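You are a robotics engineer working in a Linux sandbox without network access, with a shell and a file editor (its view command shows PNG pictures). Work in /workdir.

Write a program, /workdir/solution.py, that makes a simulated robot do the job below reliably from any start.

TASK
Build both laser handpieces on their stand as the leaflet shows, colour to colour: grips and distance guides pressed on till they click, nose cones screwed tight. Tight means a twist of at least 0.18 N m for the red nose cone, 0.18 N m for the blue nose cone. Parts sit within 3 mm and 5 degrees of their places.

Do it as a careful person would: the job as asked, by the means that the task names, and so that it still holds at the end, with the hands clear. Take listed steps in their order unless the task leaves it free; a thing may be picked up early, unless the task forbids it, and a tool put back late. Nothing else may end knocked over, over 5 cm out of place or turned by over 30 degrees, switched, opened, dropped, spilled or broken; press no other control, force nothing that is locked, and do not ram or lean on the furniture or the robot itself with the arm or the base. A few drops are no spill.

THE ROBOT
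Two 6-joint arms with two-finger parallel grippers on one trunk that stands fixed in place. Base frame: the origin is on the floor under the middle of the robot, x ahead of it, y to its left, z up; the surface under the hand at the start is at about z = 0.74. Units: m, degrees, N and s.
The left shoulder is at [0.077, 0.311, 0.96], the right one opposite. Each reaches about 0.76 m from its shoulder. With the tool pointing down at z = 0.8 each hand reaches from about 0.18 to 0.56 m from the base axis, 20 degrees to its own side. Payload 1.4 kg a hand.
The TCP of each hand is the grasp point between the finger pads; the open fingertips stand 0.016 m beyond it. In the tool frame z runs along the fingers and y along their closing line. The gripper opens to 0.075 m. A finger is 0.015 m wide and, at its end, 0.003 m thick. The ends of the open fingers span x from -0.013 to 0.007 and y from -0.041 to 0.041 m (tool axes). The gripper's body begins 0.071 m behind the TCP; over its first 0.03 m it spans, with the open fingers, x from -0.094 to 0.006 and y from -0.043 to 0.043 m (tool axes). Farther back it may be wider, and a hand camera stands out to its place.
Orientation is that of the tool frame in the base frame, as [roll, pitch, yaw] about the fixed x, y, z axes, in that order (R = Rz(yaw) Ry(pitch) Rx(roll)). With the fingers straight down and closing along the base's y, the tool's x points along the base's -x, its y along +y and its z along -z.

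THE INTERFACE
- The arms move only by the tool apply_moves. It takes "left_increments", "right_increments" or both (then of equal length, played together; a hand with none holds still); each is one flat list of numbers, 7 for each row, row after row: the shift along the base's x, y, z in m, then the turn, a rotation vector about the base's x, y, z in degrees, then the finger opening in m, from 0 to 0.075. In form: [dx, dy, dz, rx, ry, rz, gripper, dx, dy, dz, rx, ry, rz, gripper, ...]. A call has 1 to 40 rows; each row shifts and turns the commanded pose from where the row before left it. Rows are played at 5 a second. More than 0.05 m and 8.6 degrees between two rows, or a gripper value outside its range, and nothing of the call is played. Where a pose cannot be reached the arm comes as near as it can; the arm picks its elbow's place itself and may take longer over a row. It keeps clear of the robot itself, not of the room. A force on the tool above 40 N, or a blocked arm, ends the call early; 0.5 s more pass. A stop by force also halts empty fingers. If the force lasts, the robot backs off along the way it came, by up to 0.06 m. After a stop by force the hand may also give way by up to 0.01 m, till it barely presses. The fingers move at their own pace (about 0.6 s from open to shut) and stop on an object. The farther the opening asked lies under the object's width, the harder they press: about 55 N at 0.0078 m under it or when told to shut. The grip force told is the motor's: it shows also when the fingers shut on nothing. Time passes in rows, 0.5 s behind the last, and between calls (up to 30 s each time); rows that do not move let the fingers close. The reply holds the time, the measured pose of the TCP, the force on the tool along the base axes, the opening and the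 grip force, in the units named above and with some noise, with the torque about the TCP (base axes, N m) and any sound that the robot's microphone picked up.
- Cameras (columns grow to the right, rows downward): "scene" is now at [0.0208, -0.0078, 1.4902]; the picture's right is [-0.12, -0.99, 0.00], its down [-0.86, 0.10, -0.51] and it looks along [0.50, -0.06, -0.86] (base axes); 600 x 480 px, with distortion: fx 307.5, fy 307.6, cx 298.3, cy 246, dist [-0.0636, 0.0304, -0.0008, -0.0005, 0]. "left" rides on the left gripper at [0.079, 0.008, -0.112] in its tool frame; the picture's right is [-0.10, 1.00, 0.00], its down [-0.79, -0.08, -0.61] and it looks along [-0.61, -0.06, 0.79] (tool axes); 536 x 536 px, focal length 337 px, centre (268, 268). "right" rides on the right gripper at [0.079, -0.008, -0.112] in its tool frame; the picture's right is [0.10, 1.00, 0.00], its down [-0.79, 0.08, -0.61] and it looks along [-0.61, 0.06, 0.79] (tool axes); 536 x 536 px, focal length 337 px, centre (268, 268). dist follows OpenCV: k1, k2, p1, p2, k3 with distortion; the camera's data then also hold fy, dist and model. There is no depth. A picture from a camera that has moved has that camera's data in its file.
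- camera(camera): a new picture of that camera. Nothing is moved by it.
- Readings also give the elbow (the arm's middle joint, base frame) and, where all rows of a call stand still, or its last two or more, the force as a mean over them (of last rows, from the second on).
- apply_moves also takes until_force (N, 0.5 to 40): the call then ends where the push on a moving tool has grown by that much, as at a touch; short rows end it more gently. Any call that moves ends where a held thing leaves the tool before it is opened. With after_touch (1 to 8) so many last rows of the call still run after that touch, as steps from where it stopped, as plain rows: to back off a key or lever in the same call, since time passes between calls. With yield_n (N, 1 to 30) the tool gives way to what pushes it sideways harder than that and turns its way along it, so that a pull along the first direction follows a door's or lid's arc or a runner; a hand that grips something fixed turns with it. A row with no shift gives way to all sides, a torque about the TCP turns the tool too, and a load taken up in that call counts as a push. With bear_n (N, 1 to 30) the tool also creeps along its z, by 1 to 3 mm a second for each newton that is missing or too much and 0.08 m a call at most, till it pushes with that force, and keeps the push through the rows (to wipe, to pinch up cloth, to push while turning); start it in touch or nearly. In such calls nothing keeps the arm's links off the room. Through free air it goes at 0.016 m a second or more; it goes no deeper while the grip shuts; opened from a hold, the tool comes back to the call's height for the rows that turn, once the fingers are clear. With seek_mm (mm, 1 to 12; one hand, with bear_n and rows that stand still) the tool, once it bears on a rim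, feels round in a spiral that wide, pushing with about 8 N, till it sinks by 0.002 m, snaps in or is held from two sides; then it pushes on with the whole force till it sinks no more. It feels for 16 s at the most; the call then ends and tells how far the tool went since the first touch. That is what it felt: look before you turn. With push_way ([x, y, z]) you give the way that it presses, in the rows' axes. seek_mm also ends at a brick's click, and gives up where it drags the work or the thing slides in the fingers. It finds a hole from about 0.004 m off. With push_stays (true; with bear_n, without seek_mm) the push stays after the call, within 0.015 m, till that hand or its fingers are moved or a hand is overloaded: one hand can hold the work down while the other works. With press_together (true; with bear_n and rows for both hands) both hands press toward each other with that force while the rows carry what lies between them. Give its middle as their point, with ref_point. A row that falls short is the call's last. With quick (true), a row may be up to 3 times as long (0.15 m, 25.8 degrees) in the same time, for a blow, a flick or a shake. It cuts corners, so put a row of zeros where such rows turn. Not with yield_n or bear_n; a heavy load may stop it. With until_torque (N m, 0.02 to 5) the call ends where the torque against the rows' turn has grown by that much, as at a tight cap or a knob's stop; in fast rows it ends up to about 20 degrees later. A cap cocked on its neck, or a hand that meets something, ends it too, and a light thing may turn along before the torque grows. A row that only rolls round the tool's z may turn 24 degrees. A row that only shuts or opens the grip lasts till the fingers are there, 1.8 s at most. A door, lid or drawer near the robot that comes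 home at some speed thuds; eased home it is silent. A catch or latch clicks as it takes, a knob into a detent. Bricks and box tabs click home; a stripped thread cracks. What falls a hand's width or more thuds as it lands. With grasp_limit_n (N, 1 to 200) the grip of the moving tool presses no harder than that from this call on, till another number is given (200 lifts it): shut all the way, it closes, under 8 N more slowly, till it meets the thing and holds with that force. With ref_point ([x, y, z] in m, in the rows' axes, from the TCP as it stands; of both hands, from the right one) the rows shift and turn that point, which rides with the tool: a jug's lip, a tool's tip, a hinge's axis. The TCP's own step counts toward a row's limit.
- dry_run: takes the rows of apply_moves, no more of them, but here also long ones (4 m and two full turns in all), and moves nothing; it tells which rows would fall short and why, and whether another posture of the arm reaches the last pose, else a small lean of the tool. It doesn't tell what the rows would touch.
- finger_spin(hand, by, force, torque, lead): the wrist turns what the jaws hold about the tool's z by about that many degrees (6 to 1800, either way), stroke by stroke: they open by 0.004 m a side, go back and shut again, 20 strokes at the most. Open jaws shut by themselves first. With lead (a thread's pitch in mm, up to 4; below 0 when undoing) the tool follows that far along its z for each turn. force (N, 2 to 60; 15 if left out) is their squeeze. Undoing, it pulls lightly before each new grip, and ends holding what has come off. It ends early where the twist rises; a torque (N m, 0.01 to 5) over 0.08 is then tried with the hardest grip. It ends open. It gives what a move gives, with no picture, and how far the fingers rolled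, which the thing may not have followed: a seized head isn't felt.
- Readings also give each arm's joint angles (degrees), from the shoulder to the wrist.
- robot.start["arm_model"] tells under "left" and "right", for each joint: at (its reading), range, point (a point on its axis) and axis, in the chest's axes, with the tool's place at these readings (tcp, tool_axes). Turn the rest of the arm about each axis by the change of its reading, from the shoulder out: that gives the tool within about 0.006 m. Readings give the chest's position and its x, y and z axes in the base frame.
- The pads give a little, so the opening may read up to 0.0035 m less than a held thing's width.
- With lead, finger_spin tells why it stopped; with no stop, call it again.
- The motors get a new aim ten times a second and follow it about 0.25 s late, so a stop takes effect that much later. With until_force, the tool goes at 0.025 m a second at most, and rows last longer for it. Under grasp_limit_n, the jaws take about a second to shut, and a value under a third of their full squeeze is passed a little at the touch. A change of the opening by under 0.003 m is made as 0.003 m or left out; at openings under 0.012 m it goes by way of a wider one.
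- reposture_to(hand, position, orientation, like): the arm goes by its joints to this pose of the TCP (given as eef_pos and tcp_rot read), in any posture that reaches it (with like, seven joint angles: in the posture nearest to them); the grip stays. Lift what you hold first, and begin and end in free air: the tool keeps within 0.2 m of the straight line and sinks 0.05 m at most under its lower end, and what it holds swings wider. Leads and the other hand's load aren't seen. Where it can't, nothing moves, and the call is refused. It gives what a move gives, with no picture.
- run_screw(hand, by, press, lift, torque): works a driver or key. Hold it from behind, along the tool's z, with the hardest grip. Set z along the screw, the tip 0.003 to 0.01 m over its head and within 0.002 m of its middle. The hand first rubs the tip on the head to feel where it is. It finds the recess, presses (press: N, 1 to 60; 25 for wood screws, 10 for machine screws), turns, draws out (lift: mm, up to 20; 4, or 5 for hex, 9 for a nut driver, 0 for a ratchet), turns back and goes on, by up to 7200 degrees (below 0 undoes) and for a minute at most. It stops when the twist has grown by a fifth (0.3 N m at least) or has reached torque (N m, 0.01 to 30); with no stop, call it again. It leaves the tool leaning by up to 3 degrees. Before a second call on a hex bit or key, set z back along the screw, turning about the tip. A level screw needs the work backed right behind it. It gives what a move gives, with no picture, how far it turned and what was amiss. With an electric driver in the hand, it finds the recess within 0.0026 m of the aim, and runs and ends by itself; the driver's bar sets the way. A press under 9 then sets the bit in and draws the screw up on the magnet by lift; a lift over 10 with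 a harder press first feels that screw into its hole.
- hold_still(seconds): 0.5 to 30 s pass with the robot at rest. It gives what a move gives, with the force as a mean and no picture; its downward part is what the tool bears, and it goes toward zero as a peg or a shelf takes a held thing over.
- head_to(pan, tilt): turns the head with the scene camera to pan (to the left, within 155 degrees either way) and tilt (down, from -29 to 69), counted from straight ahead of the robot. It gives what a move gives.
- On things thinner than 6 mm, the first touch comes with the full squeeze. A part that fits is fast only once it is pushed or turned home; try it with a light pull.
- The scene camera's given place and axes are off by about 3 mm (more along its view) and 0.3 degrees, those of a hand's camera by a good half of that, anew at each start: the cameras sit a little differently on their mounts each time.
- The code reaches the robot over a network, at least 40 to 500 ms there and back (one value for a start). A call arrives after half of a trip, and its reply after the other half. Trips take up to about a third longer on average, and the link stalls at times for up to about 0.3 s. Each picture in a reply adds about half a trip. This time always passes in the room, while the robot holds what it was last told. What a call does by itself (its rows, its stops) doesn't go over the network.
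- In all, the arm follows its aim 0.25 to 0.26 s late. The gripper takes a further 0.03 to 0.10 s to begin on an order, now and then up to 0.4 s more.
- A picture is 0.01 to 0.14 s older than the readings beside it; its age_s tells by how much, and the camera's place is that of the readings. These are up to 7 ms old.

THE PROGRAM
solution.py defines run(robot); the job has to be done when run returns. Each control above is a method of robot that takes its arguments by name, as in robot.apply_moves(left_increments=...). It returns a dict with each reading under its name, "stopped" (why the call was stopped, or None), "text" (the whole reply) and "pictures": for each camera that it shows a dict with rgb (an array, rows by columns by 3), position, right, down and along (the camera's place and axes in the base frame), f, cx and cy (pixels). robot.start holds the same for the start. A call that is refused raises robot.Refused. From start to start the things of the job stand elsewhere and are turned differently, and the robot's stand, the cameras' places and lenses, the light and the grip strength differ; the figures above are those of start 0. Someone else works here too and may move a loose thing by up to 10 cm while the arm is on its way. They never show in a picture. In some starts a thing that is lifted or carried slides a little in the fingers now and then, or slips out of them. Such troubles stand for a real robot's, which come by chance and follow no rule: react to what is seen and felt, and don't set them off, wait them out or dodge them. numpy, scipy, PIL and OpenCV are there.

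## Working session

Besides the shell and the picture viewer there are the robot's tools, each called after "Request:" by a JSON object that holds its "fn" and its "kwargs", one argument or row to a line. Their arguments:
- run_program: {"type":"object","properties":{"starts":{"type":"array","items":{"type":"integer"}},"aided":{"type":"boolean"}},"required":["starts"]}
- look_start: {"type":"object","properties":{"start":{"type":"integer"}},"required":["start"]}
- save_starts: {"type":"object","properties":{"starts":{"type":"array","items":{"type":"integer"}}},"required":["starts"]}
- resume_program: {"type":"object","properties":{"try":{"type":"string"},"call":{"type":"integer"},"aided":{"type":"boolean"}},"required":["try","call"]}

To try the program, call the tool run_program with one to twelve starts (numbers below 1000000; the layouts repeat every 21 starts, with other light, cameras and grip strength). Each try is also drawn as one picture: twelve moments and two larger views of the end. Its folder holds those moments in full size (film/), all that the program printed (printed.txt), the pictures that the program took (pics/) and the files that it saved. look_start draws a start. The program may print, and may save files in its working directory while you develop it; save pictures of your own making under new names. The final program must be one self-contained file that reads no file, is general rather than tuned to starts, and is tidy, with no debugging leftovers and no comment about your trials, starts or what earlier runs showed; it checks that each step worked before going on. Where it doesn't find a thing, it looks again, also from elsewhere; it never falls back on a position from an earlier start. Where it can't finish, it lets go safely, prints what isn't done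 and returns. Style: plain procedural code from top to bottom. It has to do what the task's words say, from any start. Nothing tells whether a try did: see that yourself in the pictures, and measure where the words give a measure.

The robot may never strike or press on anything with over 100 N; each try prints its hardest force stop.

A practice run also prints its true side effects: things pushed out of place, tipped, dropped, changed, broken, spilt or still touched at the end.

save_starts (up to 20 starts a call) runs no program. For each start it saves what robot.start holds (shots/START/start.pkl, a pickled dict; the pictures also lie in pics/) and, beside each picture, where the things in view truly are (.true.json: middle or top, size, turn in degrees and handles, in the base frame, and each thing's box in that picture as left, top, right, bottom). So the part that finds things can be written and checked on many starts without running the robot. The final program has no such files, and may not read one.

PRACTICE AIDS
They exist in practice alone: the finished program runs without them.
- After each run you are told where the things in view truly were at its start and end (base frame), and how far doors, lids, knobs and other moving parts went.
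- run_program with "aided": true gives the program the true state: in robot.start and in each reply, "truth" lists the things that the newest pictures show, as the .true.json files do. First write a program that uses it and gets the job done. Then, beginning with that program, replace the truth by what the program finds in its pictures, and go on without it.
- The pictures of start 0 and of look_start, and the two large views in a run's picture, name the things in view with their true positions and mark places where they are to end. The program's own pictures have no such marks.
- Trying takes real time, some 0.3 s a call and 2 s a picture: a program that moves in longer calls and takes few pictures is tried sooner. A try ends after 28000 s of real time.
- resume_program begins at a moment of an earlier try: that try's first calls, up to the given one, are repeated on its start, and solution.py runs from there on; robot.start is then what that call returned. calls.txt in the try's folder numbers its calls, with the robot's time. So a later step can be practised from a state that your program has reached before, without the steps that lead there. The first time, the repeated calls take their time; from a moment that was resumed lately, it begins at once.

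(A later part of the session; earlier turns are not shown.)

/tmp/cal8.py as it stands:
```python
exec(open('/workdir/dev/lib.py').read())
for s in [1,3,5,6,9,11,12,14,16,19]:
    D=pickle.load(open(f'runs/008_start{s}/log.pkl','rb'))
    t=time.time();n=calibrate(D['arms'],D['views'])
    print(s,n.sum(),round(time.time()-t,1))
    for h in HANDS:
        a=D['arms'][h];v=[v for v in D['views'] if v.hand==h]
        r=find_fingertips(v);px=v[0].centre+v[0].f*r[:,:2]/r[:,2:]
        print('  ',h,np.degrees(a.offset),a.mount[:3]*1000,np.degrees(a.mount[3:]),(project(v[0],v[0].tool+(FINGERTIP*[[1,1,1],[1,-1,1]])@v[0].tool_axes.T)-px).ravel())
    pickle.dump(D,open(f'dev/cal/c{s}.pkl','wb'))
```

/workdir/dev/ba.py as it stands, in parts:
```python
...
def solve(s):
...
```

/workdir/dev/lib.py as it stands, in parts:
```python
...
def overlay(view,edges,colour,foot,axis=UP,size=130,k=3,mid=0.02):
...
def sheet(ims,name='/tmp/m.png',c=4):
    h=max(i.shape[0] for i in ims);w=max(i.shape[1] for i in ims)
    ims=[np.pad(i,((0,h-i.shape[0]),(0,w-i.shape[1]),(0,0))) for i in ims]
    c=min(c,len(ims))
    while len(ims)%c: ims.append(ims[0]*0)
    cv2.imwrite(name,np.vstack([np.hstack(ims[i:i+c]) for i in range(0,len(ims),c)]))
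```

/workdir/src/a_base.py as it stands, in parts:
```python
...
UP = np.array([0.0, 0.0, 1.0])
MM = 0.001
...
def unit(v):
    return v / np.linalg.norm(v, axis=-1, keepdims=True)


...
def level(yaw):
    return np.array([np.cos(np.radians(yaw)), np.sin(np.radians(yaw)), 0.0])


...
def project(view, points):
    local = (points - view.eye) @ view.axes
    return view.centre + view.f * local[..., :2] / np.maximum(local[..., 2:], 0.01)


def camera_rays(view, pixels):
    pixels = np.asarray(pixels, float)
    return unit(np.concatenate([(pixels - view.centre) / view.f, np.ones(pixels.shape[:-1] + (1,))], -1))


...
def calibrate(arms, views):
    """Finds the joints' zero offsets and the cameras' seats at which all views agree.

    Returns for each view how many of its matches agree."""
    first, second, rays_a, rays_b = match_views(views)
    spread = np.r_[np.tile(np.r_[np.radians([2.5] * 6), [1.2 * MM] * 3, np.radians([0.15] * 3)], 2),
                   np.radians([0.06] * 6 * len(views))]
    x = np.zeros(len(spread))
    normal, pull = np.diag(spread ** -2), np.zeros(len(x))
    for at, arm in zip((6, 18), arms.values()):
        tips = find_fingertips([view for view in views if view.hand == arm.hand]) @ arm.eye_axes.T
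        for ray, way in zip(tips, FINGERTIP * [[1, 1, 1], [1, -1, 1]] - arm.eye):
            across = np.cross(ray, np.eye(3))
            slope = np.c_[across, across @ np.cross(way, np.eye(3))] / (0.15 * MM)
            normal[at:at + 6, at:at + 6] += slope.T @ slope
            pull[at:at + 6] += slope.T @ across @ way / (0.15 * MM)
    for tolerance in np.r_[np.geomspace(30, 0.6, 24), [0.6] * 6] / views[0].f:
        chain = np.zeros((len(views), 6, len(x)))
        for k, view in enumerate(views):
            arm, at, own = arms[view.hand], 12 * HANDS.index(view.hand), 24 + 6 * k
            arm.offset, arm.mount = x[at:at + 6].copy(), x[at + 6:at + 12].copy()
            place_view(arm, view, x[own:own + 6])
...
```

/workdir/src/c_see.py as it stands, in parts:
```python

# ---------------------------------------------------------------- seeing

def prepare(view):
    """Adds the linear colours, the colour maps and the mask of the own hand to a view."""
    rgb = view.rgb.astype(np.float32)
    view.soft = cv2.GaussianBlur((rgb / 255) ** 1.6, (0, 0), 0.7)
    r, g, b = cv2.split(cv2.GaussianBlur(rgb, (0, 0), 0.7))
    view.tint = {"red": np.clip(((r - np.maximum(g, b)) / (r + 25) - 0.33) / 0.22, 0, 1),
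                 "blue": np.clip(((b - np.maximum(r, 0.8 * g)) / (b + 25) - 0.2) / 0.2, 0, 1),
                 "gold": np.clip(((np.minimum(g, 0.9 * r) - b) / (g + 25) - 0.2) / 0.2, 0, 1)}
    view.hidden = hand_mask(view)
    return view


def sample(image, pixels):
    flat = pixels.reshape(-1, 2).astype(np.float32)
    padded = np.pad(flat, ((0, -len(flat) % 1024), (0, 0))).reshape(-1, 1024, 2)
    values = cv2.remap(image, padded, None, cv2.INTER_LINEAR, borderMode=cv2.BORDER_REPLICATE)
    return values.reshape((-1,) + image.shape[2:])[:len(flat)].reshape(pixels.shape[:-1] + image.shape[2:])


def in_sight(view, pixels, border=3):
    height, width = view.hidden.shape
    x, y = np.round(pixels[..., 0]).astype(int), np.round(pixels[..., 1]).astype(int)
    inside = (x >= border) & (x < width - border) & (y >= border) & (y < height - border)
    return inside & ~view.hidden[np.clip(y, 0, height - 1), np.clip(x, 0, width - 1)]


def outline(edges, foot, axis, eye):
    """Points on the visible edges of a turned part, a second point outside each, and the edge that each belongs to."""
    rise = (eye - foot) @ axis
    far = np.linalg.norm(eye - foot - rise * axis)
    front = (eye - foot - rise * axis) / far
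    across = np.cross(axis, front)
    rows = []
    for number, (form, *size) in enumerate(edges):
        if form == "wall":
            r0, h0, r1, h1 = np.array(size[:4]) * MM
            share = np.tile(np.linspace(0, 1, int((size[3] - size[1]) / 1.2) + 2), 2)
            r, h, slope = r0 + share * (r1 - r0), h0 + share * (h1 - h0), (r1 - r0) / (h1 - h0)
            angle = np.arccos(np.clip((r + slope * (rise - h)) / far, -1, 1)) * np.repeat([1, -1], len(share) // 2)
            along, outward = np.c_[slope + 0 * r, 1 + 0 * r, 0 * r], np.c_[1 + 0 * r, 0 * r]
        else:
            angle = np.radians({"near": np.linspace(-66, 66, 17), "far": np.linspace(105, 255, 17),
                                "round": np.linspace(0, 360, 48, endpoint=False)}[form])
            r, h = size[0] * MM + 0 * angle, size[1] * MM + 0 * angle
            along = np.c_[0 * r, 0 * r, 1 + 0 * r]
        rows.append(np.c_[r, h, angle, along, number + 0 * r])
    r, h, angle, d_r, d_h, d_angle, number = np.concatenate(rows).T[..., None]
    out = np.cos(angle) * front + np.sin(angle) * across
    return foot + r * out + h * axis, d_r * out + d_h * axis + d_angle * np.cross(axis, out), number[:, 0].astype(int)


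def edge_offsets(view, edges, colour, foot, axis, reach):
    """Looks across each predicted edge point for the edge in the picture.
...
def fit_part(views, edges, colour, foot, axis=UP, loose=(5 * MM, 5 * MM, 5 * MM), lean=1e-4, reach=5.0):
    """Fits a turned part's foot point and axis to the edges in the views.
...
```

```bash
cd /workdir && python3 - <<'E'
s=open('src/a_base.py').read()
s=s.replace("[1.2 * MM] * 3","[2 * MM, 1.2 * MM, 2.5 * MM]").replace("0.15 * MM","0.1 * MM")
open('src/a_base.py','w').write(s)
s=open('src/c_see.py').read()
s=s.replace("# ---------------------------------------------------------------- seeing\n",'''# ---------------------------------------------------------------- the parts (sizes in mm)

def band(radius, heights, angles=(-50, 0, 50)):
    return [(radius, height, angle) for height in heights for angle in angles]


AROUND = tuple(range(0, 360, 30))
KINDS = {
    "ring": Record(radius=34, height=27, tinted=band(28.5, [0], AROUND[:5] + AROUND[8:]),
                   plain=band(39, [0], AROUND) + band(15, [7], AROUND[::2]),
                   edges=[("round", 34, 0, "tint")]),
    "grip": Record(radius=17.3, height=97, tinted=band(17.3, [66, 73, 80]),
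                   plain=band(17.3, [10, 35, 55], [0]) + band(23, [68, 78], [-90, 90]),
                   edges=[("wall", 17.3, 63, 17.3, 83, "tint"), ("wall", 17.3, 2, 17.3, 61), ("near", 17.3, 62, "tint"),
                          ("near", 17.3, 84, "tint"), ("near", 17.3, 17), ("near", 17.3, 0)]),
    "cone": Record(radius=19.5, height=52, tinted=band(18.7, [21.5], [-60, -30, 0, 30, 60]),
                   plain=band(19.5, [10], [-40, 40]) + band(17, [33], [-40, 40]) + band(25, [21], [-90, 90]),
                   edges=[("near", 18.7, 18, "tint"), ("near", 18.7, 25, "tint"), ("wall", 19.5, 2, 19.5, 17),
                          ("wall", 18.7, 19, 18.7, 24, "tint"), ("wall", 18.5, 26, 15.7, 41), ("wall", 12, 44, 12, 51)]),
    "focus": Record(radius=11, height=26, tinted=band(11, [16, 22]),
                    plain=band(11, [4], [-30, 30]) + band(16, [15, 23], [-90, 90]),
                    edges=[("wall", 11, 13, 11, 25, "tint"), ("wall", 11, 1, 11, 11), ("near", 11, 12, "tint"),
                           ("near", 11, 0), ("far", 11, 26, "tint")]),
    "tip": Record(radius=9, height=16, tinted=band(9, [4, 11]),
                  plain=band(14, [3, 11], [-90, 90]) + band(14, [0], [-30, 30]),
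                  edges=[("wall", 9, 1, 9, 14, "tint"), ("near", 9, 0, "tint"), ("far", 8, 16, "tint")]),
    "guide": Record(radius=16, height=54, tinted=band(16, [4, 11, 18], [-60, 0, 60]),
                    plain=band(21, [5, 17], [-90, 90]) + band(22, [0], [-30, 30]),
                    edges=[("wall", 16, 1, 16, 21, "tint"), ("near", 16, 0, "tint"), ("far", 13.5, 26, "tint")])}


# ---------------------------------------------------------------- seeing
''')
s=s.replace("def outline(",'''def likeness(views, kind, colour, feet):
    """How well the colours in the views agree with an upright part at each of the feet (1 at best)."""
    r, h, angle = np.array(kind.tinted + kind.plain, float).T
    sign = np.r_[np.full(len(kind.tinted), 1 / len(kind.tinted)), np.full(len(kind.plain), -1 / len(kind.plain))]
    own = MM * np.c_[r * np.cos(np.radians(angle)), r * np.sin(np.radians(angle)), h]
    total, weights = np.zeros(len(feet)), np.full(len(feet), 0.3)
    for view in views:
        front = unit((view.eye - feet) * [1, 1, 0])
        pixels = project(view, feet[:, None] + own @ np.stack([front, np.cross(UP, front), UP + 0 * front], 1))
        seen = in_sight(view, pixels)
        weight = (seen.mean(1) > 0.8) * np.minimum(1, 0.3 / np.linalg.norm(view.eye - feet, axis=1)) ** 2
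        total += weight * ((sample(view.tint[colour], pixels) * seen) @ sign)
        weights += weight
    return total / weights


def box(*sides):
    """Offsets on a grid, given for x, y and z as (reach, step) in mm."""
    return MM * np.array(list(itertools.product(*(np.arange(-reach, reach + 0.01, step) for reach, step in sides))))


def search(views, kind, colour, floor, count=1):
    """The likeliest places of a part that stands on the table at about the height `floor`."""
    height, guesses = floor + MM * np.mean([h for _, h, _ in kind.tinted]), []
    for view in views:
        _, _, sizes, middles = cv2.connectedComponentsWithStats(np.uint8((view.tint[colour] > 0.5) & ~view.hidden))
        rays = camera_rays(view, middles[1:][sizes[1:, cv2.CC_STAT_AREA] > 25]) @ view.axes.T
        rays = rays[rays[:, 2] < -0.15]
        guesses += list(view.eye + rays * ((height - view.eye[2]) / rays[:, 2:]) + (floor - height) * UP)
    feet = (np.reshape(guesses, (-1, 1, 3)) + box((16, 8), (16, 8), (0, 1))).reshape(-1, 3)
    feet = np.unique(np.round(feet[(np.abs(feet[:, :2] - [0.5, 0]) < [0.28, 0.62]).all(1)] / 0.004), axis=0) * 0.004
    scores, found = likeness(views, kind, colour, feet), []
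    while len(found) < count + 2 and len(feet):
        near = feet[scores.argmax()] + box((8, 2), (8, 2), (9, 3))
        fine = likeness(views, kind, colour, near)
        top = fine >= fine.max() - 0.04
        found.append((fine.max(), near[top].mean(0)))
        apart = np.linalg.norm((feet - found[-1][1])[:, :2], axis=1) > 0.02
        feet, scores = feet[apart], scores[apart]
    return sorted(found, key=lambda item: -item[0])


def outline(''')
open('src/c_see.py','w').write(s)
E
python3 /tmp/cal8.py >/dev/null; cat >> dev/lib.py <<'E'
NAMES={'grip':'%s handpiece grip','cone':'%s nose cone','focus':'%s focus lens','guide':'%s distance guide'}
def true_feet(T):
    out={}
    for k,n in NAMES.items():
        for c in('red','blue'):
            if n%c in T: t=T[n%c];out[k,c]=np.r_[t['centre'][:2],t['foot_top_z'][0]]
    for n in('tip lens','tip lens2'):
        if n in T: out[n,'gold']=np.r_[T[n]['centre'][:2],T[n]['foot_top_z'][0]]
    t=T['handpiece stand']
    for c,k in(('blue',1),('red',-1)): out['ring',c]=np.r_[t['centre'][:2],0.758]+k*0.06*level(t['yaw'])
    return out
def load(s):
    D=pickle.load(open(f'/workdir/dev/cal/c{s}.pkl','rb'))
    for v in D['views']: prepare(v)
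    return D
E
cat > /tmp/v.py <<'E'
exec(open('/workdir/dev/lib.py').read())
for s in [1,3,5,6,9,11,12,14,16,19]:
    D=load(s);TF=true_feet(D['truth']);vs=D['views'][:7]+D['views'][10:17];t=time.time();line=''
    for k in KINDS:
        for c in (['gold'] if k=='tip' else ['red','blue']):
            f=search(vs,KINDS[k],c,0.758 if k=='ring' else 0.744,2 if k=='tip' else 1)
            d=[min(np.linalg.norm((p-v)[:2]) for kk,v in TF.items() if kk[0].startswith(k) and kk[1]==c)*1000 for _,p in f]
            n=2 if k=='tip' else 1
            line+=f' {k[:2]}{c[0]} '+'/'.join('%.2f'%x[0] for x in f[:n+1])+'(%s)'%','.join('%d'%x for x in d[:n])
    print(s,'%.1f'%(time.time()-t),line)
E
python3 /tmp/v.py
```

```text
1 0.5  rir 0.88/0.27(8) rib 0.93/0.24(12) grr 0.89/0.52(9) grb 0.84/0.63(10) cor 0.53/0.42(245) cob 0.59/0.46(257) for 0.83/0.71(7) fob 0.92/0.63(6) tig 0.75/0.69/0.29(7,7) gur 0.84/0.57(8) gub 0.92/0.54(8)
3 0.5  rir 0.61/0.26(4) rib 0.93/0.24(8) grr 0.66/0.45(21) grb 0.89/0.58(14) cor 0.64/0.46(14) cob 0.84/0.43(13) for 0.78/0.61(10) fob 0.87/0.73(9) tig 0.68/0.66/0.40(9,9) gur 0.77/0.51(10) gub 0.83/0.57(11)
5 0.4  rir 0.85/0.24(12) rib 0.91/0.23(14) grr 0.87/0.43(10) grb 0.86/0.63(10) cor 0.59/0.47(12) cob 0.54/0.48(150) for 0.77/0.65(6) fob 0.87/0.69(5) tig 0.68/0.67/0.51(6,5) gur 0.80/0.50(6) gub 0.92/0.52(7)
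6 0.5  rir 0.87/0.28(18) rib 0.92/0.26(13) grr 0.88/0.48(17) grb 0.90/0.25(18) cor 0.59/0.43(271) cob 0.48/0.45(299) for 0.70/0.70(255) fob 0.88/0.66(19) tig 0.69/0.66/0.32(19,17) gur 0.90/0.55(20) gub 0.90/0.51(18)
9 0.5  rir 0.91/0.29(17) rib 0.94/0.29(19) grr 0.93/0.29(13) grb 0.90/0.26(14) cor 0.56/0.47(15) cob 0.50/0.50(155) for 0.78/0.64(12) fob 0.87/0.70(12) tig 0.71/0.71/0.30(11,11) gur 0.88/0.53(12) gub 0.89/0.54(13)
11 0.5  rir 0.90/0.23(6) rib 0.89/0.23(5) grr 0.89/0.56(2) grb 0.86/0.65(2) cor 0.50/0.47(362) cob 0.46/0.46(431) for 0.77/0.68(1) fob 0.91/0.58(1) tig 0.66/0.60/0.44(2,2) gur 0.81/0.54(2) gub 0.93/0.55(0)
12 0.5  rir 0.87/0.27(3) rib 0.94/0.25(6) grr 0.95/0.56(7) grb 0.88/0.64(8) cor 0.46/0.43(358) cob 0.47/0.46(143) for 0.71/0.66(2) fob 0.77/0.72(1) tig 0.60/0.56/0.46(2,2) gur 0.78/0.51(2) gub 0.90/0.58(3)
14 0.5  rir 0.79/0.29(13) rib 0.93/0.23(17) grr 0.89/0.53(16) grb 0.91/0.27(17) cor 0.48/0.45(513) cob 0.46/0.44(412) for 0.76/0.61(12) fob 0.87/0.72(13) tig 0.67/0.65/0.42(13,14) gur 0.87/0.50(14) gub 0.94/0.56(14)
16 0.5  rir 0.82/0.29(4) rib 0.95/0.28(8) grr 0.94/0.56(6) grb 0.95/0.57(6) cor 0.77/0.45(5) cob 0.61/0.42(227) for 0.84/0.63(11) fob 0.86/0.61(12) tig 0.76/0.75/0.38(12,11) gur 0.87/0.46(12) gub 0.88/0.51(11)
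19 0.4  rir 0.84/0.27(14) rib 0.92/0.24(17) grr 0.88/0.56(14) grb 0.85/0.63(13) cor 0.59/0.46(12) cob 0.64/0.46(201) for 0.78/0.71(19) fob 0.90/0.64(20) tig 0.66/0.66/0.38(18,18) gur 0.84/0.56(20) gub 0.92/0.54(19)
```

```bash
cd /workdir && python3 - <<'E'
s=open('src/c_see.py').read()
s=s.replace("""    sign = np.r_[np.full(len(kind.tinted), 1 / len(kind.tinted)), np.full(len(kind.plain), -1 / len(kind.plain))]
""","")
s=s.replace("""        total += weight * ((sample(view.tint[colour], pixels) * seen) @ sign)
""","""        tinted, plain = np.split(sample(view.tint[colour], pixels) * seen, [len(kind.tinted)], axis=1)
        total += weight * (tinted.mean(1) - 1.2 * np.sqrt(np.mean(plain ** 2, 1)))
""")
s=s.replace("plain=band(19.5, [10], [-40, 40]) + band(17, [33], [-40, 40])","plain=band(19.5, [11]) + band(17, [32])")
open('src/c_see.py','w').write(s)
E
python3 /tmp/v.py
cat > /tmp/v2.py <<'E'
exec(open('/workdir/dev/lib.py').read())
D=load(14);vs=D['views'];TF=true_feet(D['truth']);ims=[]
for k,c in (('ring','red'),('grip','blue'),('cone','red'),('cone','blue'),('focus','red'),('tip','gold'),('guide','blue')):
    K=KINDS[k];p=search(vs,K,c,0.758 if k=='ring' else 0.744)[0][1]
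    f=fit_part(vs,K.edges,c,p);print(k,c,(f.foot-p)*1000,f.share,np.sqrt(np.diag(f.doubt))[:3]*1000)
    good=[v for v in vs if in_sight(v,project(v,f.foot+np.array([[0,0,0],[0,0,K.height*MM]])),30).all()]
    good.sort(key=lambda v:np.linalg.norm(v.eye-f.foot))
    for v in good[:3]:
        sz=int(v.f*max(K.height,2*K.radius)*MM*1.3/np.linalg.norm(v.eye-f.foot))
        ims.append(cv2.resize(overlay(v,K.edges,c,f.foot,size=sz,k=400//sz+1,mid=K.height*MM/2),(300,300),interpolation=cv2.INTER_AREA))
sheet(ims,c=6)
E
python3 /tmp/v2.py
```

```text
1 0.5  rir 0.88/0.16(8) rib 0.93/0.22(12) grr 0.89/0.36(9) grb 0.84/0.47(10) cor 0.64/0.33(11) cob 0.79/0.30(10) for 0.83/0.58(7) fob 0.92/0.45(6) tig 0.74/0.69/0.15(7,7) gur 0.84/0.51(8) gub 0.92/0.53(8)
3 0.5  rir 0.61/0.17(4) rib 0.92/0.23(8) grr 0.84/0.45(13) grb 0.89/0.53(14) cor 0.64/0.32(14) cob 0.79/0.40(13) for 0.78/0.44(10) fob 0.85/0.60(10) tig 0.68/0.66/0.18(9,9) gur 0.77/0.45(9) gub 0.79/0.52(11)
5 0.5  rir 0.85/0.20(12) rib 0.91/0.14(14) grr 0.87/0.33(10) grb 0.86/0.23(10) cor 0.59/0.32(12) cob 0.57/0.34(11) for 0.77/0.47(6) fob 0.87/0.46(5) tig 0.68/0.67/0.38(6,5) gur 0.80/0.46(6) gub 0.92/0.52(7)
6 0.5  rir 0.87/0.19(18) rib 0.92/0.18(13) grr 0.88/0.34(17) grb 0.90/0.25(18) cor 0.37/0.25(15) cob 0.65/0.28(14) for 0.69/0.58(14) fob 0.88/0.59(19) tig 0.69/0.66/0.17(19,17) gur 0.90/0.49(20) gub 0.90/0.49(18)
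9 0.6  rir 0.91/0.19(17) rib 0.94/0.19(18) grr 0.93/0.21(13) grb 0.90/0.26(14) cor 0.56/0.12(15) cob 0.67/0.33(14) for 0.78/0.51(12) fob 0.86/0.55(12) tig 0.71/0.71/0.16(11,11) gur 0.87/0.44(12) gub 0.89/0.54(12)
11 0.5  rir 0.90/0.16(6) rib 0.89/0.14(5) grr 0.89/0.47(1) grb 0.86/0.52(2) cor 0.54/0.15(2) cob 0.26/0.24(310) for 0.77/0.62(1) fob 0.91/0.57(1) tig 0.66/0.60/0.29(2,2) gur 0.80/0.42(2) gub 0.93/0.55(0)
12 0.5  rir 0.87/0.15(3) rib 0.94/0.19(6) grr 0.95/0.40(7) grb 0.88/0.30(8) cor 0.13/0.13(17) cob 0.31/0.29(440) for 0.71/0.54(2) fob 0.76/0.61(1) tig 0.60/0.55/0.30(2,2) gur 0.78/0.48(3) gub 0.89/0.50(3)
14 0.5  rir 0.79/0.17(13) rib 0.93/0.15(17) grr 0.89/0.26(16) grb 0.91/0.25(17) cor 0.39/0.29(18) cob 0.64/0.35(15) for 0.76/0.56(12) fob 0.87/0.62(13) tig 0.67/0.65/0.19(13,14) gur 0.87/0.47(14) gub 0.94/0.51(14)
16 0.6  rir 0.82/0.23(4) rib 0.95/0.18(8) grr 0.94/0.51(6) grb 0.95/0.40(6) cor 0.81/0.33(4) cob 0.72/0.14(5) for 0.84/0.44(11) fob 0.86/0.52(12) tig 0.76/0.75/0.32(12,11) gur 0.87/0.45(12) gub 0.88/0.50(11)
19 0.5  rir 0.84/0.15(14) rib 0.92/0.18(17) grr 0.88/0.25(14) grb 0.85/0.25(13) cor 0.59/0.35(12) cob 0.66/0.33(14) for 0.78/0.61(19) fob 0.90/0.49(20) tig 0.66/0.66/0.14(18,18) gur 0.83/0.53(20) gub 0.92/0.53(19)
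ring red [-1.15  3.88  0.11] 0.22812769 [0.27 0.15 0.18]
grip blue [-0.35  0.36 -1.22] 0.743076 [0.06 0.04 0.08]
cone red [ 0.44 -0.52  0.33] 0.66792876 [0.07 0.07 0.14]
cone blue [-0.56 -0.34  1.93] 0.6634944 [0.07 0.06 0.1 ]
focus red [-0.87 -0.07 -0.62] 0.8124176 [0.06 0.08 0.09]
tip gold [ 0.42  0.13 -2.9 ] 0.54711306 [0.1  0.08 0.14]
guide blue [-0.26  0.1   0.12] 0.8607571 [0.06 0.05 0.09]
```

View /tmp/m.png

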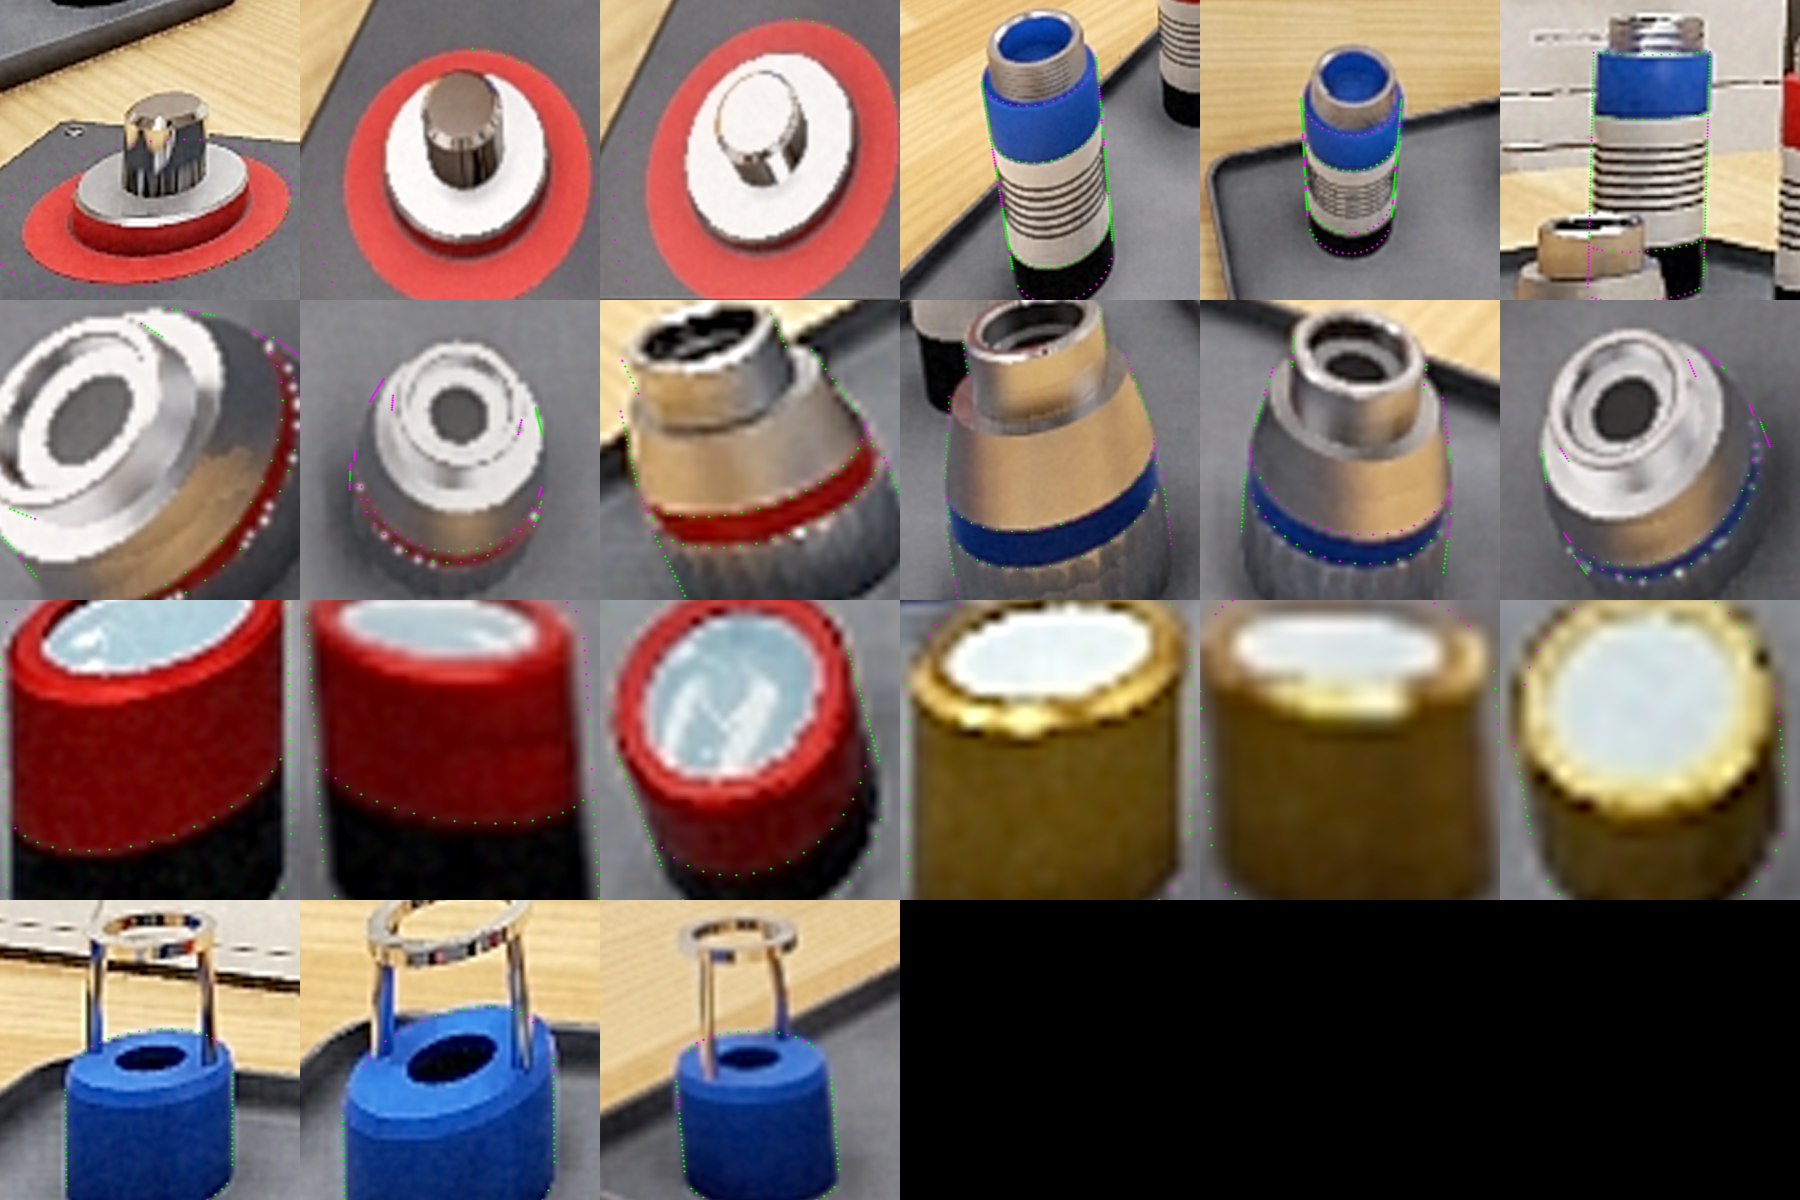

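```bash
cd /workdir && cat > dev/refine.py <<'E'
exec(open('/workdir/dev/lib.py').read())
E={'ring':[("round", 30, 0, "tint"),("far",19.5,6,"tint"),("near",19.5,6,"tint"),("wall",9,9,9,24),("far",8,27),("near",8,27)],
'grip':[("wall", 17.3, 63, 17.3, 83, "tint"), ("wall", 17.3, 19, 17.3, 61),("wall", 17.3, 2, 17.3, 16), ("near", 17.3, 62, "tint"),("near", 14.2, 84, "tint"), ("near", 17.3, 17), ("near", 17.3, 0),("near",11.5,97,'tint'),("far",11.5,96.5,'tint'),("far",14,97),("wall",14.2,86,14.2,96)],
'cone':[("near", 18.7, 18, "tint"), ("near", 18.7, 25, "tint"), ("wall", 19.5, 2, 19.5, 17),("wall", 18.7, 19, 18.7, 24, "tint"), ("wall", 18.5, 26, 15.7, 41), ("wall", 12, 44, 12, 51),("far",11.7,52),("near",15.5,42),("near",12,42),("near",12,52),("round",9.7,52),("near",19.5,0)],
'focus':[("wall", 11, 13, 11, 25, "tint"), ("wall", 11, 1, 11, 11), ("near", 11, 12, "tint"),("near", 11, 0), ("far", 10.5, 26, "tint"),("round",8.3,26,'tint')],
'tip':[("wall", 9, 1, 9, 14, "tint"), ("near", 9, 0, "tint"), ("far", 8.5, 16, "tint"),("round",6.5,16,'tint')],
'guide':[("wall", 16, 1, 16, 21, "tint"), ("near", 16, 0, "tint"), ("far", 14.5, 25, "tint"),("round",6.5,26)]}
FIX={'ring':(0,2),'grip':(3,2),'cone':(0,2),'focus':(5,2),'tip':(3,2),'guide':(1,2)}
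Ds=[load(s) for s in [1,3,5,6,9,14,16,19]]
for k in sys.argv[1:]:
    K=KINDS[k];edges=[list(e) for e in E[k]]
    items=[]
    for D in Ds:
        for c in (['gold'] if k=='tip' else ['red','blue']):
            for sc,p in search(D['views'],K,c,0.758 if k=='ring' else 0.744,2 if k=='tip' else 1)[:2 if k=='tip' else 1]:
                items.append([[v for v in D['views'] if np.linalg.norm(v.eye-p)<0.36],c,p])
    par=[]
    for i,e in enumerate(edges):
        if e[0]=='wall': par+=[(i,(1,3))] if e[1]==e[3] else [(i,(1,)),(i,(3,))]
        else: par+=[(i,(1,))]+([] if (i,2)==FIX[k] else [(i,(2,))])
    for it,win in enumerate([4,3,2,2,1.5,1.5]):
        N=np.eye(len(par))*3;b=np.zeros(len(par));sup=np.zeros((len(edges),2))
        for I in items:
            vs,c,p=I
            if it==0: I[2]=p=fit_part(vs,edges,c,p).foot
            n=np.zeros((3+len(par),)*2);n[:3,:3]=np.eye(3)*0.01;g=np.zeros(3+len(par));
            for v in vs:
                pts,nr,off,cl,num=edge_offsets(v,edges,c,p,UP,win)
                if len(pts)<8: continue
                sh=np.stack([np.sum((project(v,pts+1e-5*d)-project(v,pts))*nr,1)/1e-2 for d in np.eye(3)],1)
                rad=np.sum(sh*unit((pts-p)*[1,1,0]),1);hh=(pts-p)[:,2]*1000
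                J=np.zeros((len(pts),len(par)))
                for j,(i,w) in enumerate(par):
                    e=edges[i]
                    if e[0]=='wall':
                        f=(hh-e[2])/(e[4]-e[2]);J[:,j]=(num==i)*rad*((1 in w)*(1-f)+(3 in w)*f)
                    else: J[:,j]=(num==i)*(rad if w==(1,) else sh[:,2])
                J=np.c_[sh,J];w=cl/(1+(off/(0.4*win))**2)
                n+=(J.T*w)@J;g+=(J.T*w)@off
                sup[:,0]+=np.bincount(num,cl*(abs(off)<0.7),len(edges));sup[:,1]+=np.bincount(num,None,len(edges))
            A=np.linalg.inv(n[:3,:3]);N+=n[3:,3:]-n[3:,:3]@A@n[:3,3:];b+=g[3:]-n[3:,:3]@A@g[:3];I[3:]=[A,g[:3],n[:3,3:]]
        x=np.linalg.solve(N,b)*1.3
        for I in items: I[2]=I[2]+MM*I[3]@(I[4]*1.3-I[5]@x)
        for (i,w),d in zip(par,x):
            for j in w: edges[i][j]+=d
    print(k)
    for e,s in zip(edges,sup): print('   ',[round(float(a),2) if not isinstance(a,str) else a for a in e],'%.2f'%(s[0]/s[1]))
E
time python3 dev/refine.py ring grip cone focus tip guide
```

```text
Traceback (most recent call last):
  File "/workdir/dev/refine.py", line 24, in <module>
    vs,c,p=I
    ^^^^^^
ValueError: too many values to unpack (expected 3)

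real	0m4.627s
user	0m3.754s
sys	0m1.190s
```

```bash
cd /workdir && sed -i 's/vs,c,p=I$/vs,c,p=I[:3]/' dev/refine.py && time python3 dev/refine.py ring grip cone focus tip guide
```

```text
ring
    ['round', 29.9, 0.0, 'tint'] 0.65
    ['far', 19.04, 7.51, 'tint'] 0.41
    ['near', 19.94, 6.75, 'tint'] 0.64
    ['wall', 9.41, 9.0, 9.41, 24.0] 0.75
    ['far', 8.07, 25.54] 0.64
    ['near', 7.63, 25.83] 0.62
grip
    ['wall', 17.26, 63.0, 17.26, 83.0, 'tint'] 0.90
    ['wall', 17.15, 19.0, 17.15, 61.0] 0.65
    ['wall', 17.29, 2.0, 17.29, 16.0] 0.68
    ['near', 17.69, 62.0, 'tint'] 0.96
    ['near', 14.25, 82.45, 'tint'] 0.87
    ['near', 17.98, 17.58] 0.87
    ['near', 17.91, -2.34] 0.59
    ['near', 12.16, 95.13, 'tint'] 0.57
    ['far', 11.24, 93.12, 'tint'] 0.62
    ['far', 14.83, 92.25] 0.42
    ['wall', 14.29, 86.0, 14.29, 96.0] 0.57
cone
    ['near', 18.87, 18.0, 'tint'] 0.79
    ['near', 18.89, 24.87, 'tint'] 0.71
    ['wall', 19.22, 2.0, 19.22, 17.0] 0.50
    ['wall', 18.61, 19.0, 18.61, 24.0, 'tint'] 0.17
    ['wall', 18.3, 26.0, 14.99, 41.0] 0.67
    ['wall', 11.78, 44.0, 11.78, 51.0] 0.51
    ['far', 11.78, 50.47] 0.77
    ['near', 15.7, 39.51] 0.74
    ['near', 12.06, 39.39] 0.52
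    ['near', 12.2, 52.51] 0.52
    ['round', 8.99, 50.44] 0.64
    ['near', 19.57, -0.51] 0.63
focus
    ['wall', 10.69, 13.0, 10.69, 25.0, 'tint'] 0.80
    ['wall', 10.7, 1.0, 10.7, 11.0] 0.95
    ['near', 10.94, 13.06, 'tint'] 0.64
    ['near', 10.91, 1.73] 0.91
    ['far', 10.54, 26.2, 'tint'] 0.83
    ['round', 7.62, 26.0, 'tint'] 0.73
tip
    ['wall', 8.67, 1.0, 8.67, 14.0, 'tint'] 0.70
    ['near', 8.69, 0.77, 'tint'] 0.49
    ['far', 9.37, 13.87, 'tint'] 0.18
    ['round', 6.32, 16.0, 'tint'] 0.45
guide
    ['wall', 16.0, 1.0, 16.0, 21.0, 'tint'] 0.96
    ['near', 16.37, 0.0, 'tint'] 0.93
    ['far', 15.39, 24.76, 'tint'] 0.67
    ['round', 6.66, 25.2] 0.98
real	0m15.424s
user	0m15.045s
sys	0m1.167s
```

```bash
cd /workdir && cat > /tmp/g.py <<'E'
exec(open('/workdir/dev/lib.py').read())
res={}
for s in [1,3,5,6,9,11,12,14,16,19]:
    D=load(s)
    P={(k,c):fit_part(D['views'],KINDS[k].edges,c,search(D['views'],KINDS[k],c,0.744)[0][1]).foot for k in('focus','grip','guide') for c in('red','blue')}
    for ex in (1.0,1.6,2.2):
        for v in D['views']: v.soft=cv2.GaussianBlur((v.rgb.astype(np.float32)/255)**ex,(0,0),0.7)
        for k,e,h in (('focus',("wall", 11, 1, 11, 11),'right'),('guide',("wall", 16, 1, 16, 21),'right'),('grip',("wall", 17.3, 2, 17.3, 14),'left'),('grip',("wall", 17.3, 64, 17.3, 80),'left')):
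            o=[]
            for c in('red','blue'):
              p=P[k,c]
              for v in D['views']:
                if v.hand!=h or np.linalg.norm(v.eye-p)>0.3: continue
                pts,nr,off,cl,num=edge_offsets(v,[e],c,p,UP,2.5)
                if len(pts)<16: continue
                rad=np.sum((project(v,pts+1e-5*unit((pts-p)*[1,1,0]))-project(v,pts))*nr,1)/1e-2
                n=len(pts)//2
                if cl.mean()>0.6: o.append((np.median((off/rad)[:n])+np.median((off/rad)[n:]))/2)
            res.setdefault((k,e[2],ex),[]).append(e[1]+np.median(o))
for k in sorted(res): print(k,np.array(res[k]),'%.2f %.2f'%(np.nanmean(res[k]),np.nanstd(res[k])))
E
python3 /tmp/g.py 2>/dev/null
```

```text
('focus', 1, 1.0) [10.65 10.61 10.44 10.71 10.66 10.5  10.57 10.59 10.6  10.51] 10.58 0.08
('focus', 1, 1.6) [10.68 10.79 10.61 10.74 10.73 10.64 10.64 10.61 10.69 10.65] 10.68 0.06
('focus', 1, 2.2) [10.74 10.86 10.7  10.76 10.77 10.78 10.73 10.63 10.76 10.72] 10.74 0.06
('grip', 2, 1.0) [  nan   nan   nan 17.26 17.23   nan 17.39 17.24 17.25   nan] 17.27 0.06
('grip', 2, 1.6) [  nan   nan   nan 16.86 17.34   nan 17.42 17.37 17.3    nan] 17.26 0.20
('grip', 2, 2.2) [  nan   nan   nan 17.2  17.42   nan 17.46 17.34 17.35   nan] 17.35 0.09
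('grip', 64, 1.0) [  nan   nan   nan 16.86 17.23   nan 17.29 17.06 17.16   nan] 17.12 0.15
('grip', 64, 1.6) [  nan   nan   nan 17.03 17.42   nan 17.33 17.17 17.35   nan] 17.26 0.14
('grip', 64, 2.2) [  nan   nan   nan 17.14 17.43   nan 17.35 17.19 17.49   nan] 17.32 0.14
('guide', 1, 1.0) [  nan   nan 15.85 16.02 15.87 15.91 15.8  15.93   nan   nan] 15.90 0.07
('guide', 1, 1.6) [  nan   nan 15.93 16.05 16.05 16.03 15.87 15.99   nan   nan] 15.99 0.07
('guide', 1, 2.2) [  nan   nan 15.98 16.08 16.14 16.06 15.94 16.02   nan   nan] 16.04 0.06
```

```bash
cd /workdir && sed -i 's/(rgb \/ 255) \*\* 1.6/(rgb \/ 255) ** 2/' src/c_see.py && python3 - <<'E'
s=open('dev/refine.py').read()
a=s.index("E={");b=s.index("Ds=")
s=s[:a]+'''E={'ring':[("round", 30, 0, "tint"),("far",19.5,7,"tint"),("near",20,6.5,"tint"),("wall",9.4,9,9.4,23),("far",8,26),("near",8,26)],
'grip':[("wall", 17.4, 65.5, 17.4, 84, "tint"), ("wall", 17.4, 21, 17.4, 63),("wall", 17.4, 2, 17.4, 19), ("near", 17.4, 64.5, "tint"),("near", 14.3, 85, "tint"), ("near", 17.4, 20), ("near", 17.4, 0),("near",12,97,'tint'),("far",11.2,95.5,'tint'),("far",14,97),("wall",14.3,87,14.3,96)],
'cone':[("near", 18.8, 18.5, "tint"), ("near", 18.8, 25.4, "tint"), ("wall", 19.4, 2, 19.4, 17), ("wall", 18.3, 27, 15.2, 39), ("wall", 11.9, 42, 11.9, 50),("far",11.6,51.5),("near",15.2,40),("near",11.9,40),("far",9,51),("near",19.4,0)],
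'focus':[("wall", 10.75, 13, 10.75, 24, "tint"), ("wall", 10.75, 1, 10.75, 10), ("near", 10.75, 11.5, "tint"),("near", 10.75, 0), ("far", 10.3, 25, "tint"),("round",7.6,24.7,'tint')],
'tip':[("wall", 8.75, 1, 8.75, 13), ("near", 8.75, 0), ("far", 8.3, 15),("round",6.3,15,'tint')],
'guide':[("wall", 16, 1, 16, 21, "tint"), ("near", 16, 0, "tint"), ("far", 15, 25, "tint"),("round",6.5,25)]}
FIX={'ring':(0,2),'grip':(6,2),'cone':(9,2),'focus':(3,2),'tip':(1,2),'guide':(1,2)}
'''+s[b:]
s=s.replace("par+=[(i,(1,))]+(","par+=([(i,(1,))] if e[0]=='round' else [])+(")
open('dev/refine.py','w').write(s)
E
time python3 dev/refine.py ring grip cone focus tip guide
```

```text
ring
    ['round', 29.85, 0.0, 'tint'] 0.63
    ['far', 19.5, 6.7, 'tint'] 0.40
    ['near', 20.0, 6.85, 'tint'] 0.62
    ['wall', 9.43, 9.0, 9.43, 23.0] 0.77
    ['far', 8.0, 25.57] 0.68
    ['near', 8.0, 26.19] 0.65
grip
    ['wall', 17.32, 65.5, 17.32, 84.0, 'tint'] 0.92
    ['wall', 17.17, 21.0, 17.17, 63.0] 0.68
    ['wall', 17.33, 2.0, 17.33, 19.0] 0.69
    ['near', 17.4, 64.71, 'tint'] 0.95
    ['near', 14.3, 85.52, 'tint'] 0.83
    ['near', 17.4, 20.09] 0.83
    ['near', 17.4, 0.0] 0.58
    ['near', 12.0, 97.95, 'tint'] 0.58
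    ['far', 11.2, 96.15, 'tint'] 0.60
    ['far', 14.0, 95.41] 0.40
    ['wall', 14.34, 87.0, 14.34, 96.0] 0.68
cone
    ['near', 18.8, 18.6, 'tint'] 0.77
    ['near', 18.8, 25.56, 'tint'] 0.69
    ['wall', 19.27, 2.0, 19.27, 17.0] 0.55
    ['wall', 18.25, 27.0, 15.58, 39.0] 0.71
    ['wall', 11.86, 42.0, 11.86, 50.0] 0.57
    ['far', 11.6, 51.34] 0.78
    ['near', 15.2, 39.76] 0.75
    ['near', 11.9, 39.93] 0.57
    ['far', 9.0, 50.98] 0.72
    ['near', 19.4, 0.0] 0.60
focus
    ['wall', 10.72, 13.0, 10.72, 24.0, 'tint'] 0.73
    ['wall', 10.74, 1.0, 10.74, 10.0] 0.95
    ['near', 10.75, 11.47, 'tint'] 0.52
    ['near', 10.75, 0.0] 0.89
    ['far', 10.3, 25.05, 'tint'] 0.83
    ['round', 7.59, 24.55, 'tint'] 0.73
tip
    ['wall', 8.71, 1.0, 8.71, 13.0] 0.86
    ['near', 8.75, 0.0] 0.89
    ['far', 8.3, 13.03] 0.57
    ['round', 6.29, 15.24, 'tint'] 0.45
guide
    ['wall', 16.05, 1.0, 16.05, 21.0, 'tint'] 0.96
    ['near', 16.0, 0.0, 'tint'] 0.93
    ['far', 15.0, 25.42, 'tint'] 0.66
    ['round', 6.72, 25.57] 0.99
real	0m15.894s
user	0m15.475s
sys	0m1.186s
```

```bash
cd /workdir && python3 - <<'E'
s=open('src/c_see.py').read()
a=s.index("KINDS = {");b=s.index("# ---------------------------------------------------------------- seeing")
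s=s[:a]+'''KINDS = {
    "ring": Record(radius=30, height=26, tinted=band(25.5, [0], AROUND[:5] + AROUND[8:]),
                   plain=band(35, [0], AROUND) + band(15, [7], AROUND[::2]),
                   edges=[("round", 29.9, 0, "tint"), ("far", 19.5, 6.8), ("near", 20, 6.8), ("wall", 9.4, 9, 9.4, 23),
                          ("far", 8, 25.7), ("near", 8, 26.1)]),
    "grip": Record(radius=17.4, height=97, tinted=band(17.4, [68, 75, 82]),
                   plain=band(17.4, [10, 35, 57], [0]) + band(23, [70, 80], [-90, 90]),
                   edges=[("wall", 17.35, 66, 17.35, 84, "tint"), ("wall", 17.3, 2, 17.3, 63), ("wall", 14.3, 87, 14.3, 96),
                          ("near", 17.4, 64.7, "tint"), ("near", 14.3, 85.4, "tint"), ("near", 17.4, 20), ("near", 17.4, 0)]),
    "cone": Record(radius=19.5, height=52, tinted=band(18.8, [22], [-60, -30, 0, 30, 60]),
                   plain=band(19.5, [11]) + band(17, [33]) + band(25, [22], [-90, 90]),
                   edges=[("near", 18.8, 18.6, "tint"), ("near", 18.8, 25.5, "tint"), ("wall", 19.3, 2, 19.3, 17),
                          ("wall", 18.25, 27, 15.5, 39), ("wall", 11.9, 42, 11.9, 50), ("far", 11.6, 51.3),
                          ("near", 15.2, 39.8), ("near", 19.4, 0)]),
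    "focus": Record(radius=10.75, height=25, tinted=band(10.75, [15, 21]),
                    plain=band(10.75, [4], [-30, 30]) + band(16, [14, 22], [-90, 90]),
                    edges=[("wall", 10.75, 1, 10.75, 24), ("near", 10.75, 11.5), ("near", 10.75, 0),
                           ("far", 10.3, 25, "tint"), ("round", 7.6, 24.6, "tint")]),
    "tip": Record(radius=8.75, height=15, tinted=band(8.75, [3.5, 10.5]),
                  plain=band(14, [3, 11], [-90, 90]) + band(14, [0], [-30, 30]),
                  edges=[("wall", 8.72, 1, 8.72, 13), ("near", 8.75, 0), ("round", 6.3, 15.2)]),
    "guide": Record(radius=16, height=54, tinted=band(16, [4, 11, 18], [-60, 0, 60]),
                    plain=band(21, [5, 17], [-90, 90]) + band(22, [0], [-30, 30]),
                    edges=[("wall", 16, 1, 16, 21, "tint"), ("near", 16, 0, "tint"), ("far", 15, 25.4, "tint"),
                           ("round", 6.7, 25.5)])}


'''+s[b:]
open('src/c_see.py','w').write(s)
E
cat > /tmp/v.py <<'E'
exec(open('/workdir/dev/lib.py').read())
def rigid(A,B):
    a,b=A.mean(0),B.mean(0);R=Rotation.align_vectors(B-b,A-a)[0];return R,(R.apply(A-a)+b-B)
for s in [1,3,5,6,9,11,12,14,16,19]:
    D=load(s);TF=true_feet(D['truth']);vs=D['views'][:7]+D['views'][10:17];A=[];B=[];sh=[];lean=[]
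    for k in KINDS:
        for c in (['gold'] if k=='tip' else ['red','blue']):
            for _,p in search(vs,KINDS[k],c,0.758 if k=='ring' else 0.744,2 if k=='tip' else 1)[:2 if k=='tip' else 1]:
                f=fit_part(vs,KINDS[k].edges,c,p)
                t=min([v for kk,v in TF.items() if kk[0].startswith(k) and kk[1]==c],key=lambda v:np.linalg.norm(v-p))+(k=='ring')*0.001*UP
                sh.append(f.share)
                if np.linalg.norm(f.foot-t)<0.03: A.append(t);B.append(f.foot)
                if k=='grip': lean.append(np.degrees(np.cross(UP,fit_part(vs,KINDS[k].edges,c,f.foot,lean=0.05).axis))[:2])
    A,B=np.array(A),np.array(B);R,r=rigid(A,B)
    print(s,len(A),'shift',(B-A).mean(0)*1000,'rot',np.degrees(R.as_rotvec()),'res',r.std(0)*1000,'lean',np.mean(lean,0),np.round(np.array(sh)*100).astype(int))
E
python3 /tmp/v.py
```

```text
1 12 shift [-2.8   7.67 -7.45] rot [-0.    1.73  0.71] res [1.92 1.49 0.3 ] lean [0.09 0.74] [83 70 90 87 76 81 82 88 95 93 93 92]
3 12 shift [-10.35   3.26  -8.42] rot [-0.16  2.    0.42] res [2.1  1.68 0.38] lean [-0.08  0.82] [80 72 89 85 78 75 76 79 86 91 88 86]
5 12 shift [-7.87  4.39 -4.22] rot [-0.11  0.85  0.65] res [1.38 1.89 0.19] lean [-0.07  0.45] [78 77 82 81 68 63 76 82 95 92 85 93]
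6 12 shift [ -2.92 -14.52  -3.84] rot [-0.1   1.46 -2.17] res [2.07 0.87 0.34] lean [-0.13  0.43] [83 74 87 80 70 78 74 69 81 85 85 90]
9 12 shift [-14.18  -0.17  -5.66] rot [0.11 0.71 0.23] res [1.82 1.63 0.32] lean [-0.05  0.78] [84 77 84 83 68 79 74 68 83 86 88 87]
11 11 shift [ 0.01 -0.32 -8.9 ] rot [-0.06  1.16 -0.07] res [1.27 2.27 0.23] lean [0.03 0.81] [79 71 84 77 64  8 76 81 96 89 85 92]
12 11 shift [ 1.1  -4.19 -7.35] rot [ 0.3   2.52 -0.5 ] res [2.26 3.92 1.53] lean [-0.06  1.07] [81 68 83 80 25 21 75 69 85 86 81 86]
14 12 shift [-4.27 13.09 -5.89] rot [0.07 1.63 1.33] res [1.82 1.55 0.32] lean [0.13 0.85] [80 79 88 84 75 79 82 84 89 89 88 92]
16 12 shift [-8.24 -4.59 -7.14] rot [ 0.18  2.07 -0.78] res [1.57 3.57 1.91] lean [0.1  0.88] [81 78 89 89 83 29 89 82 96 94 94 92]
19 12 shift [-15.44  -7.6   -5.76] rot [-0.12  1.19 -0.64] res [1.   2.69 0.48] lean [-0.13  0.71] [76 71 86 78 69 66 73 81 84 86 84 90]
```

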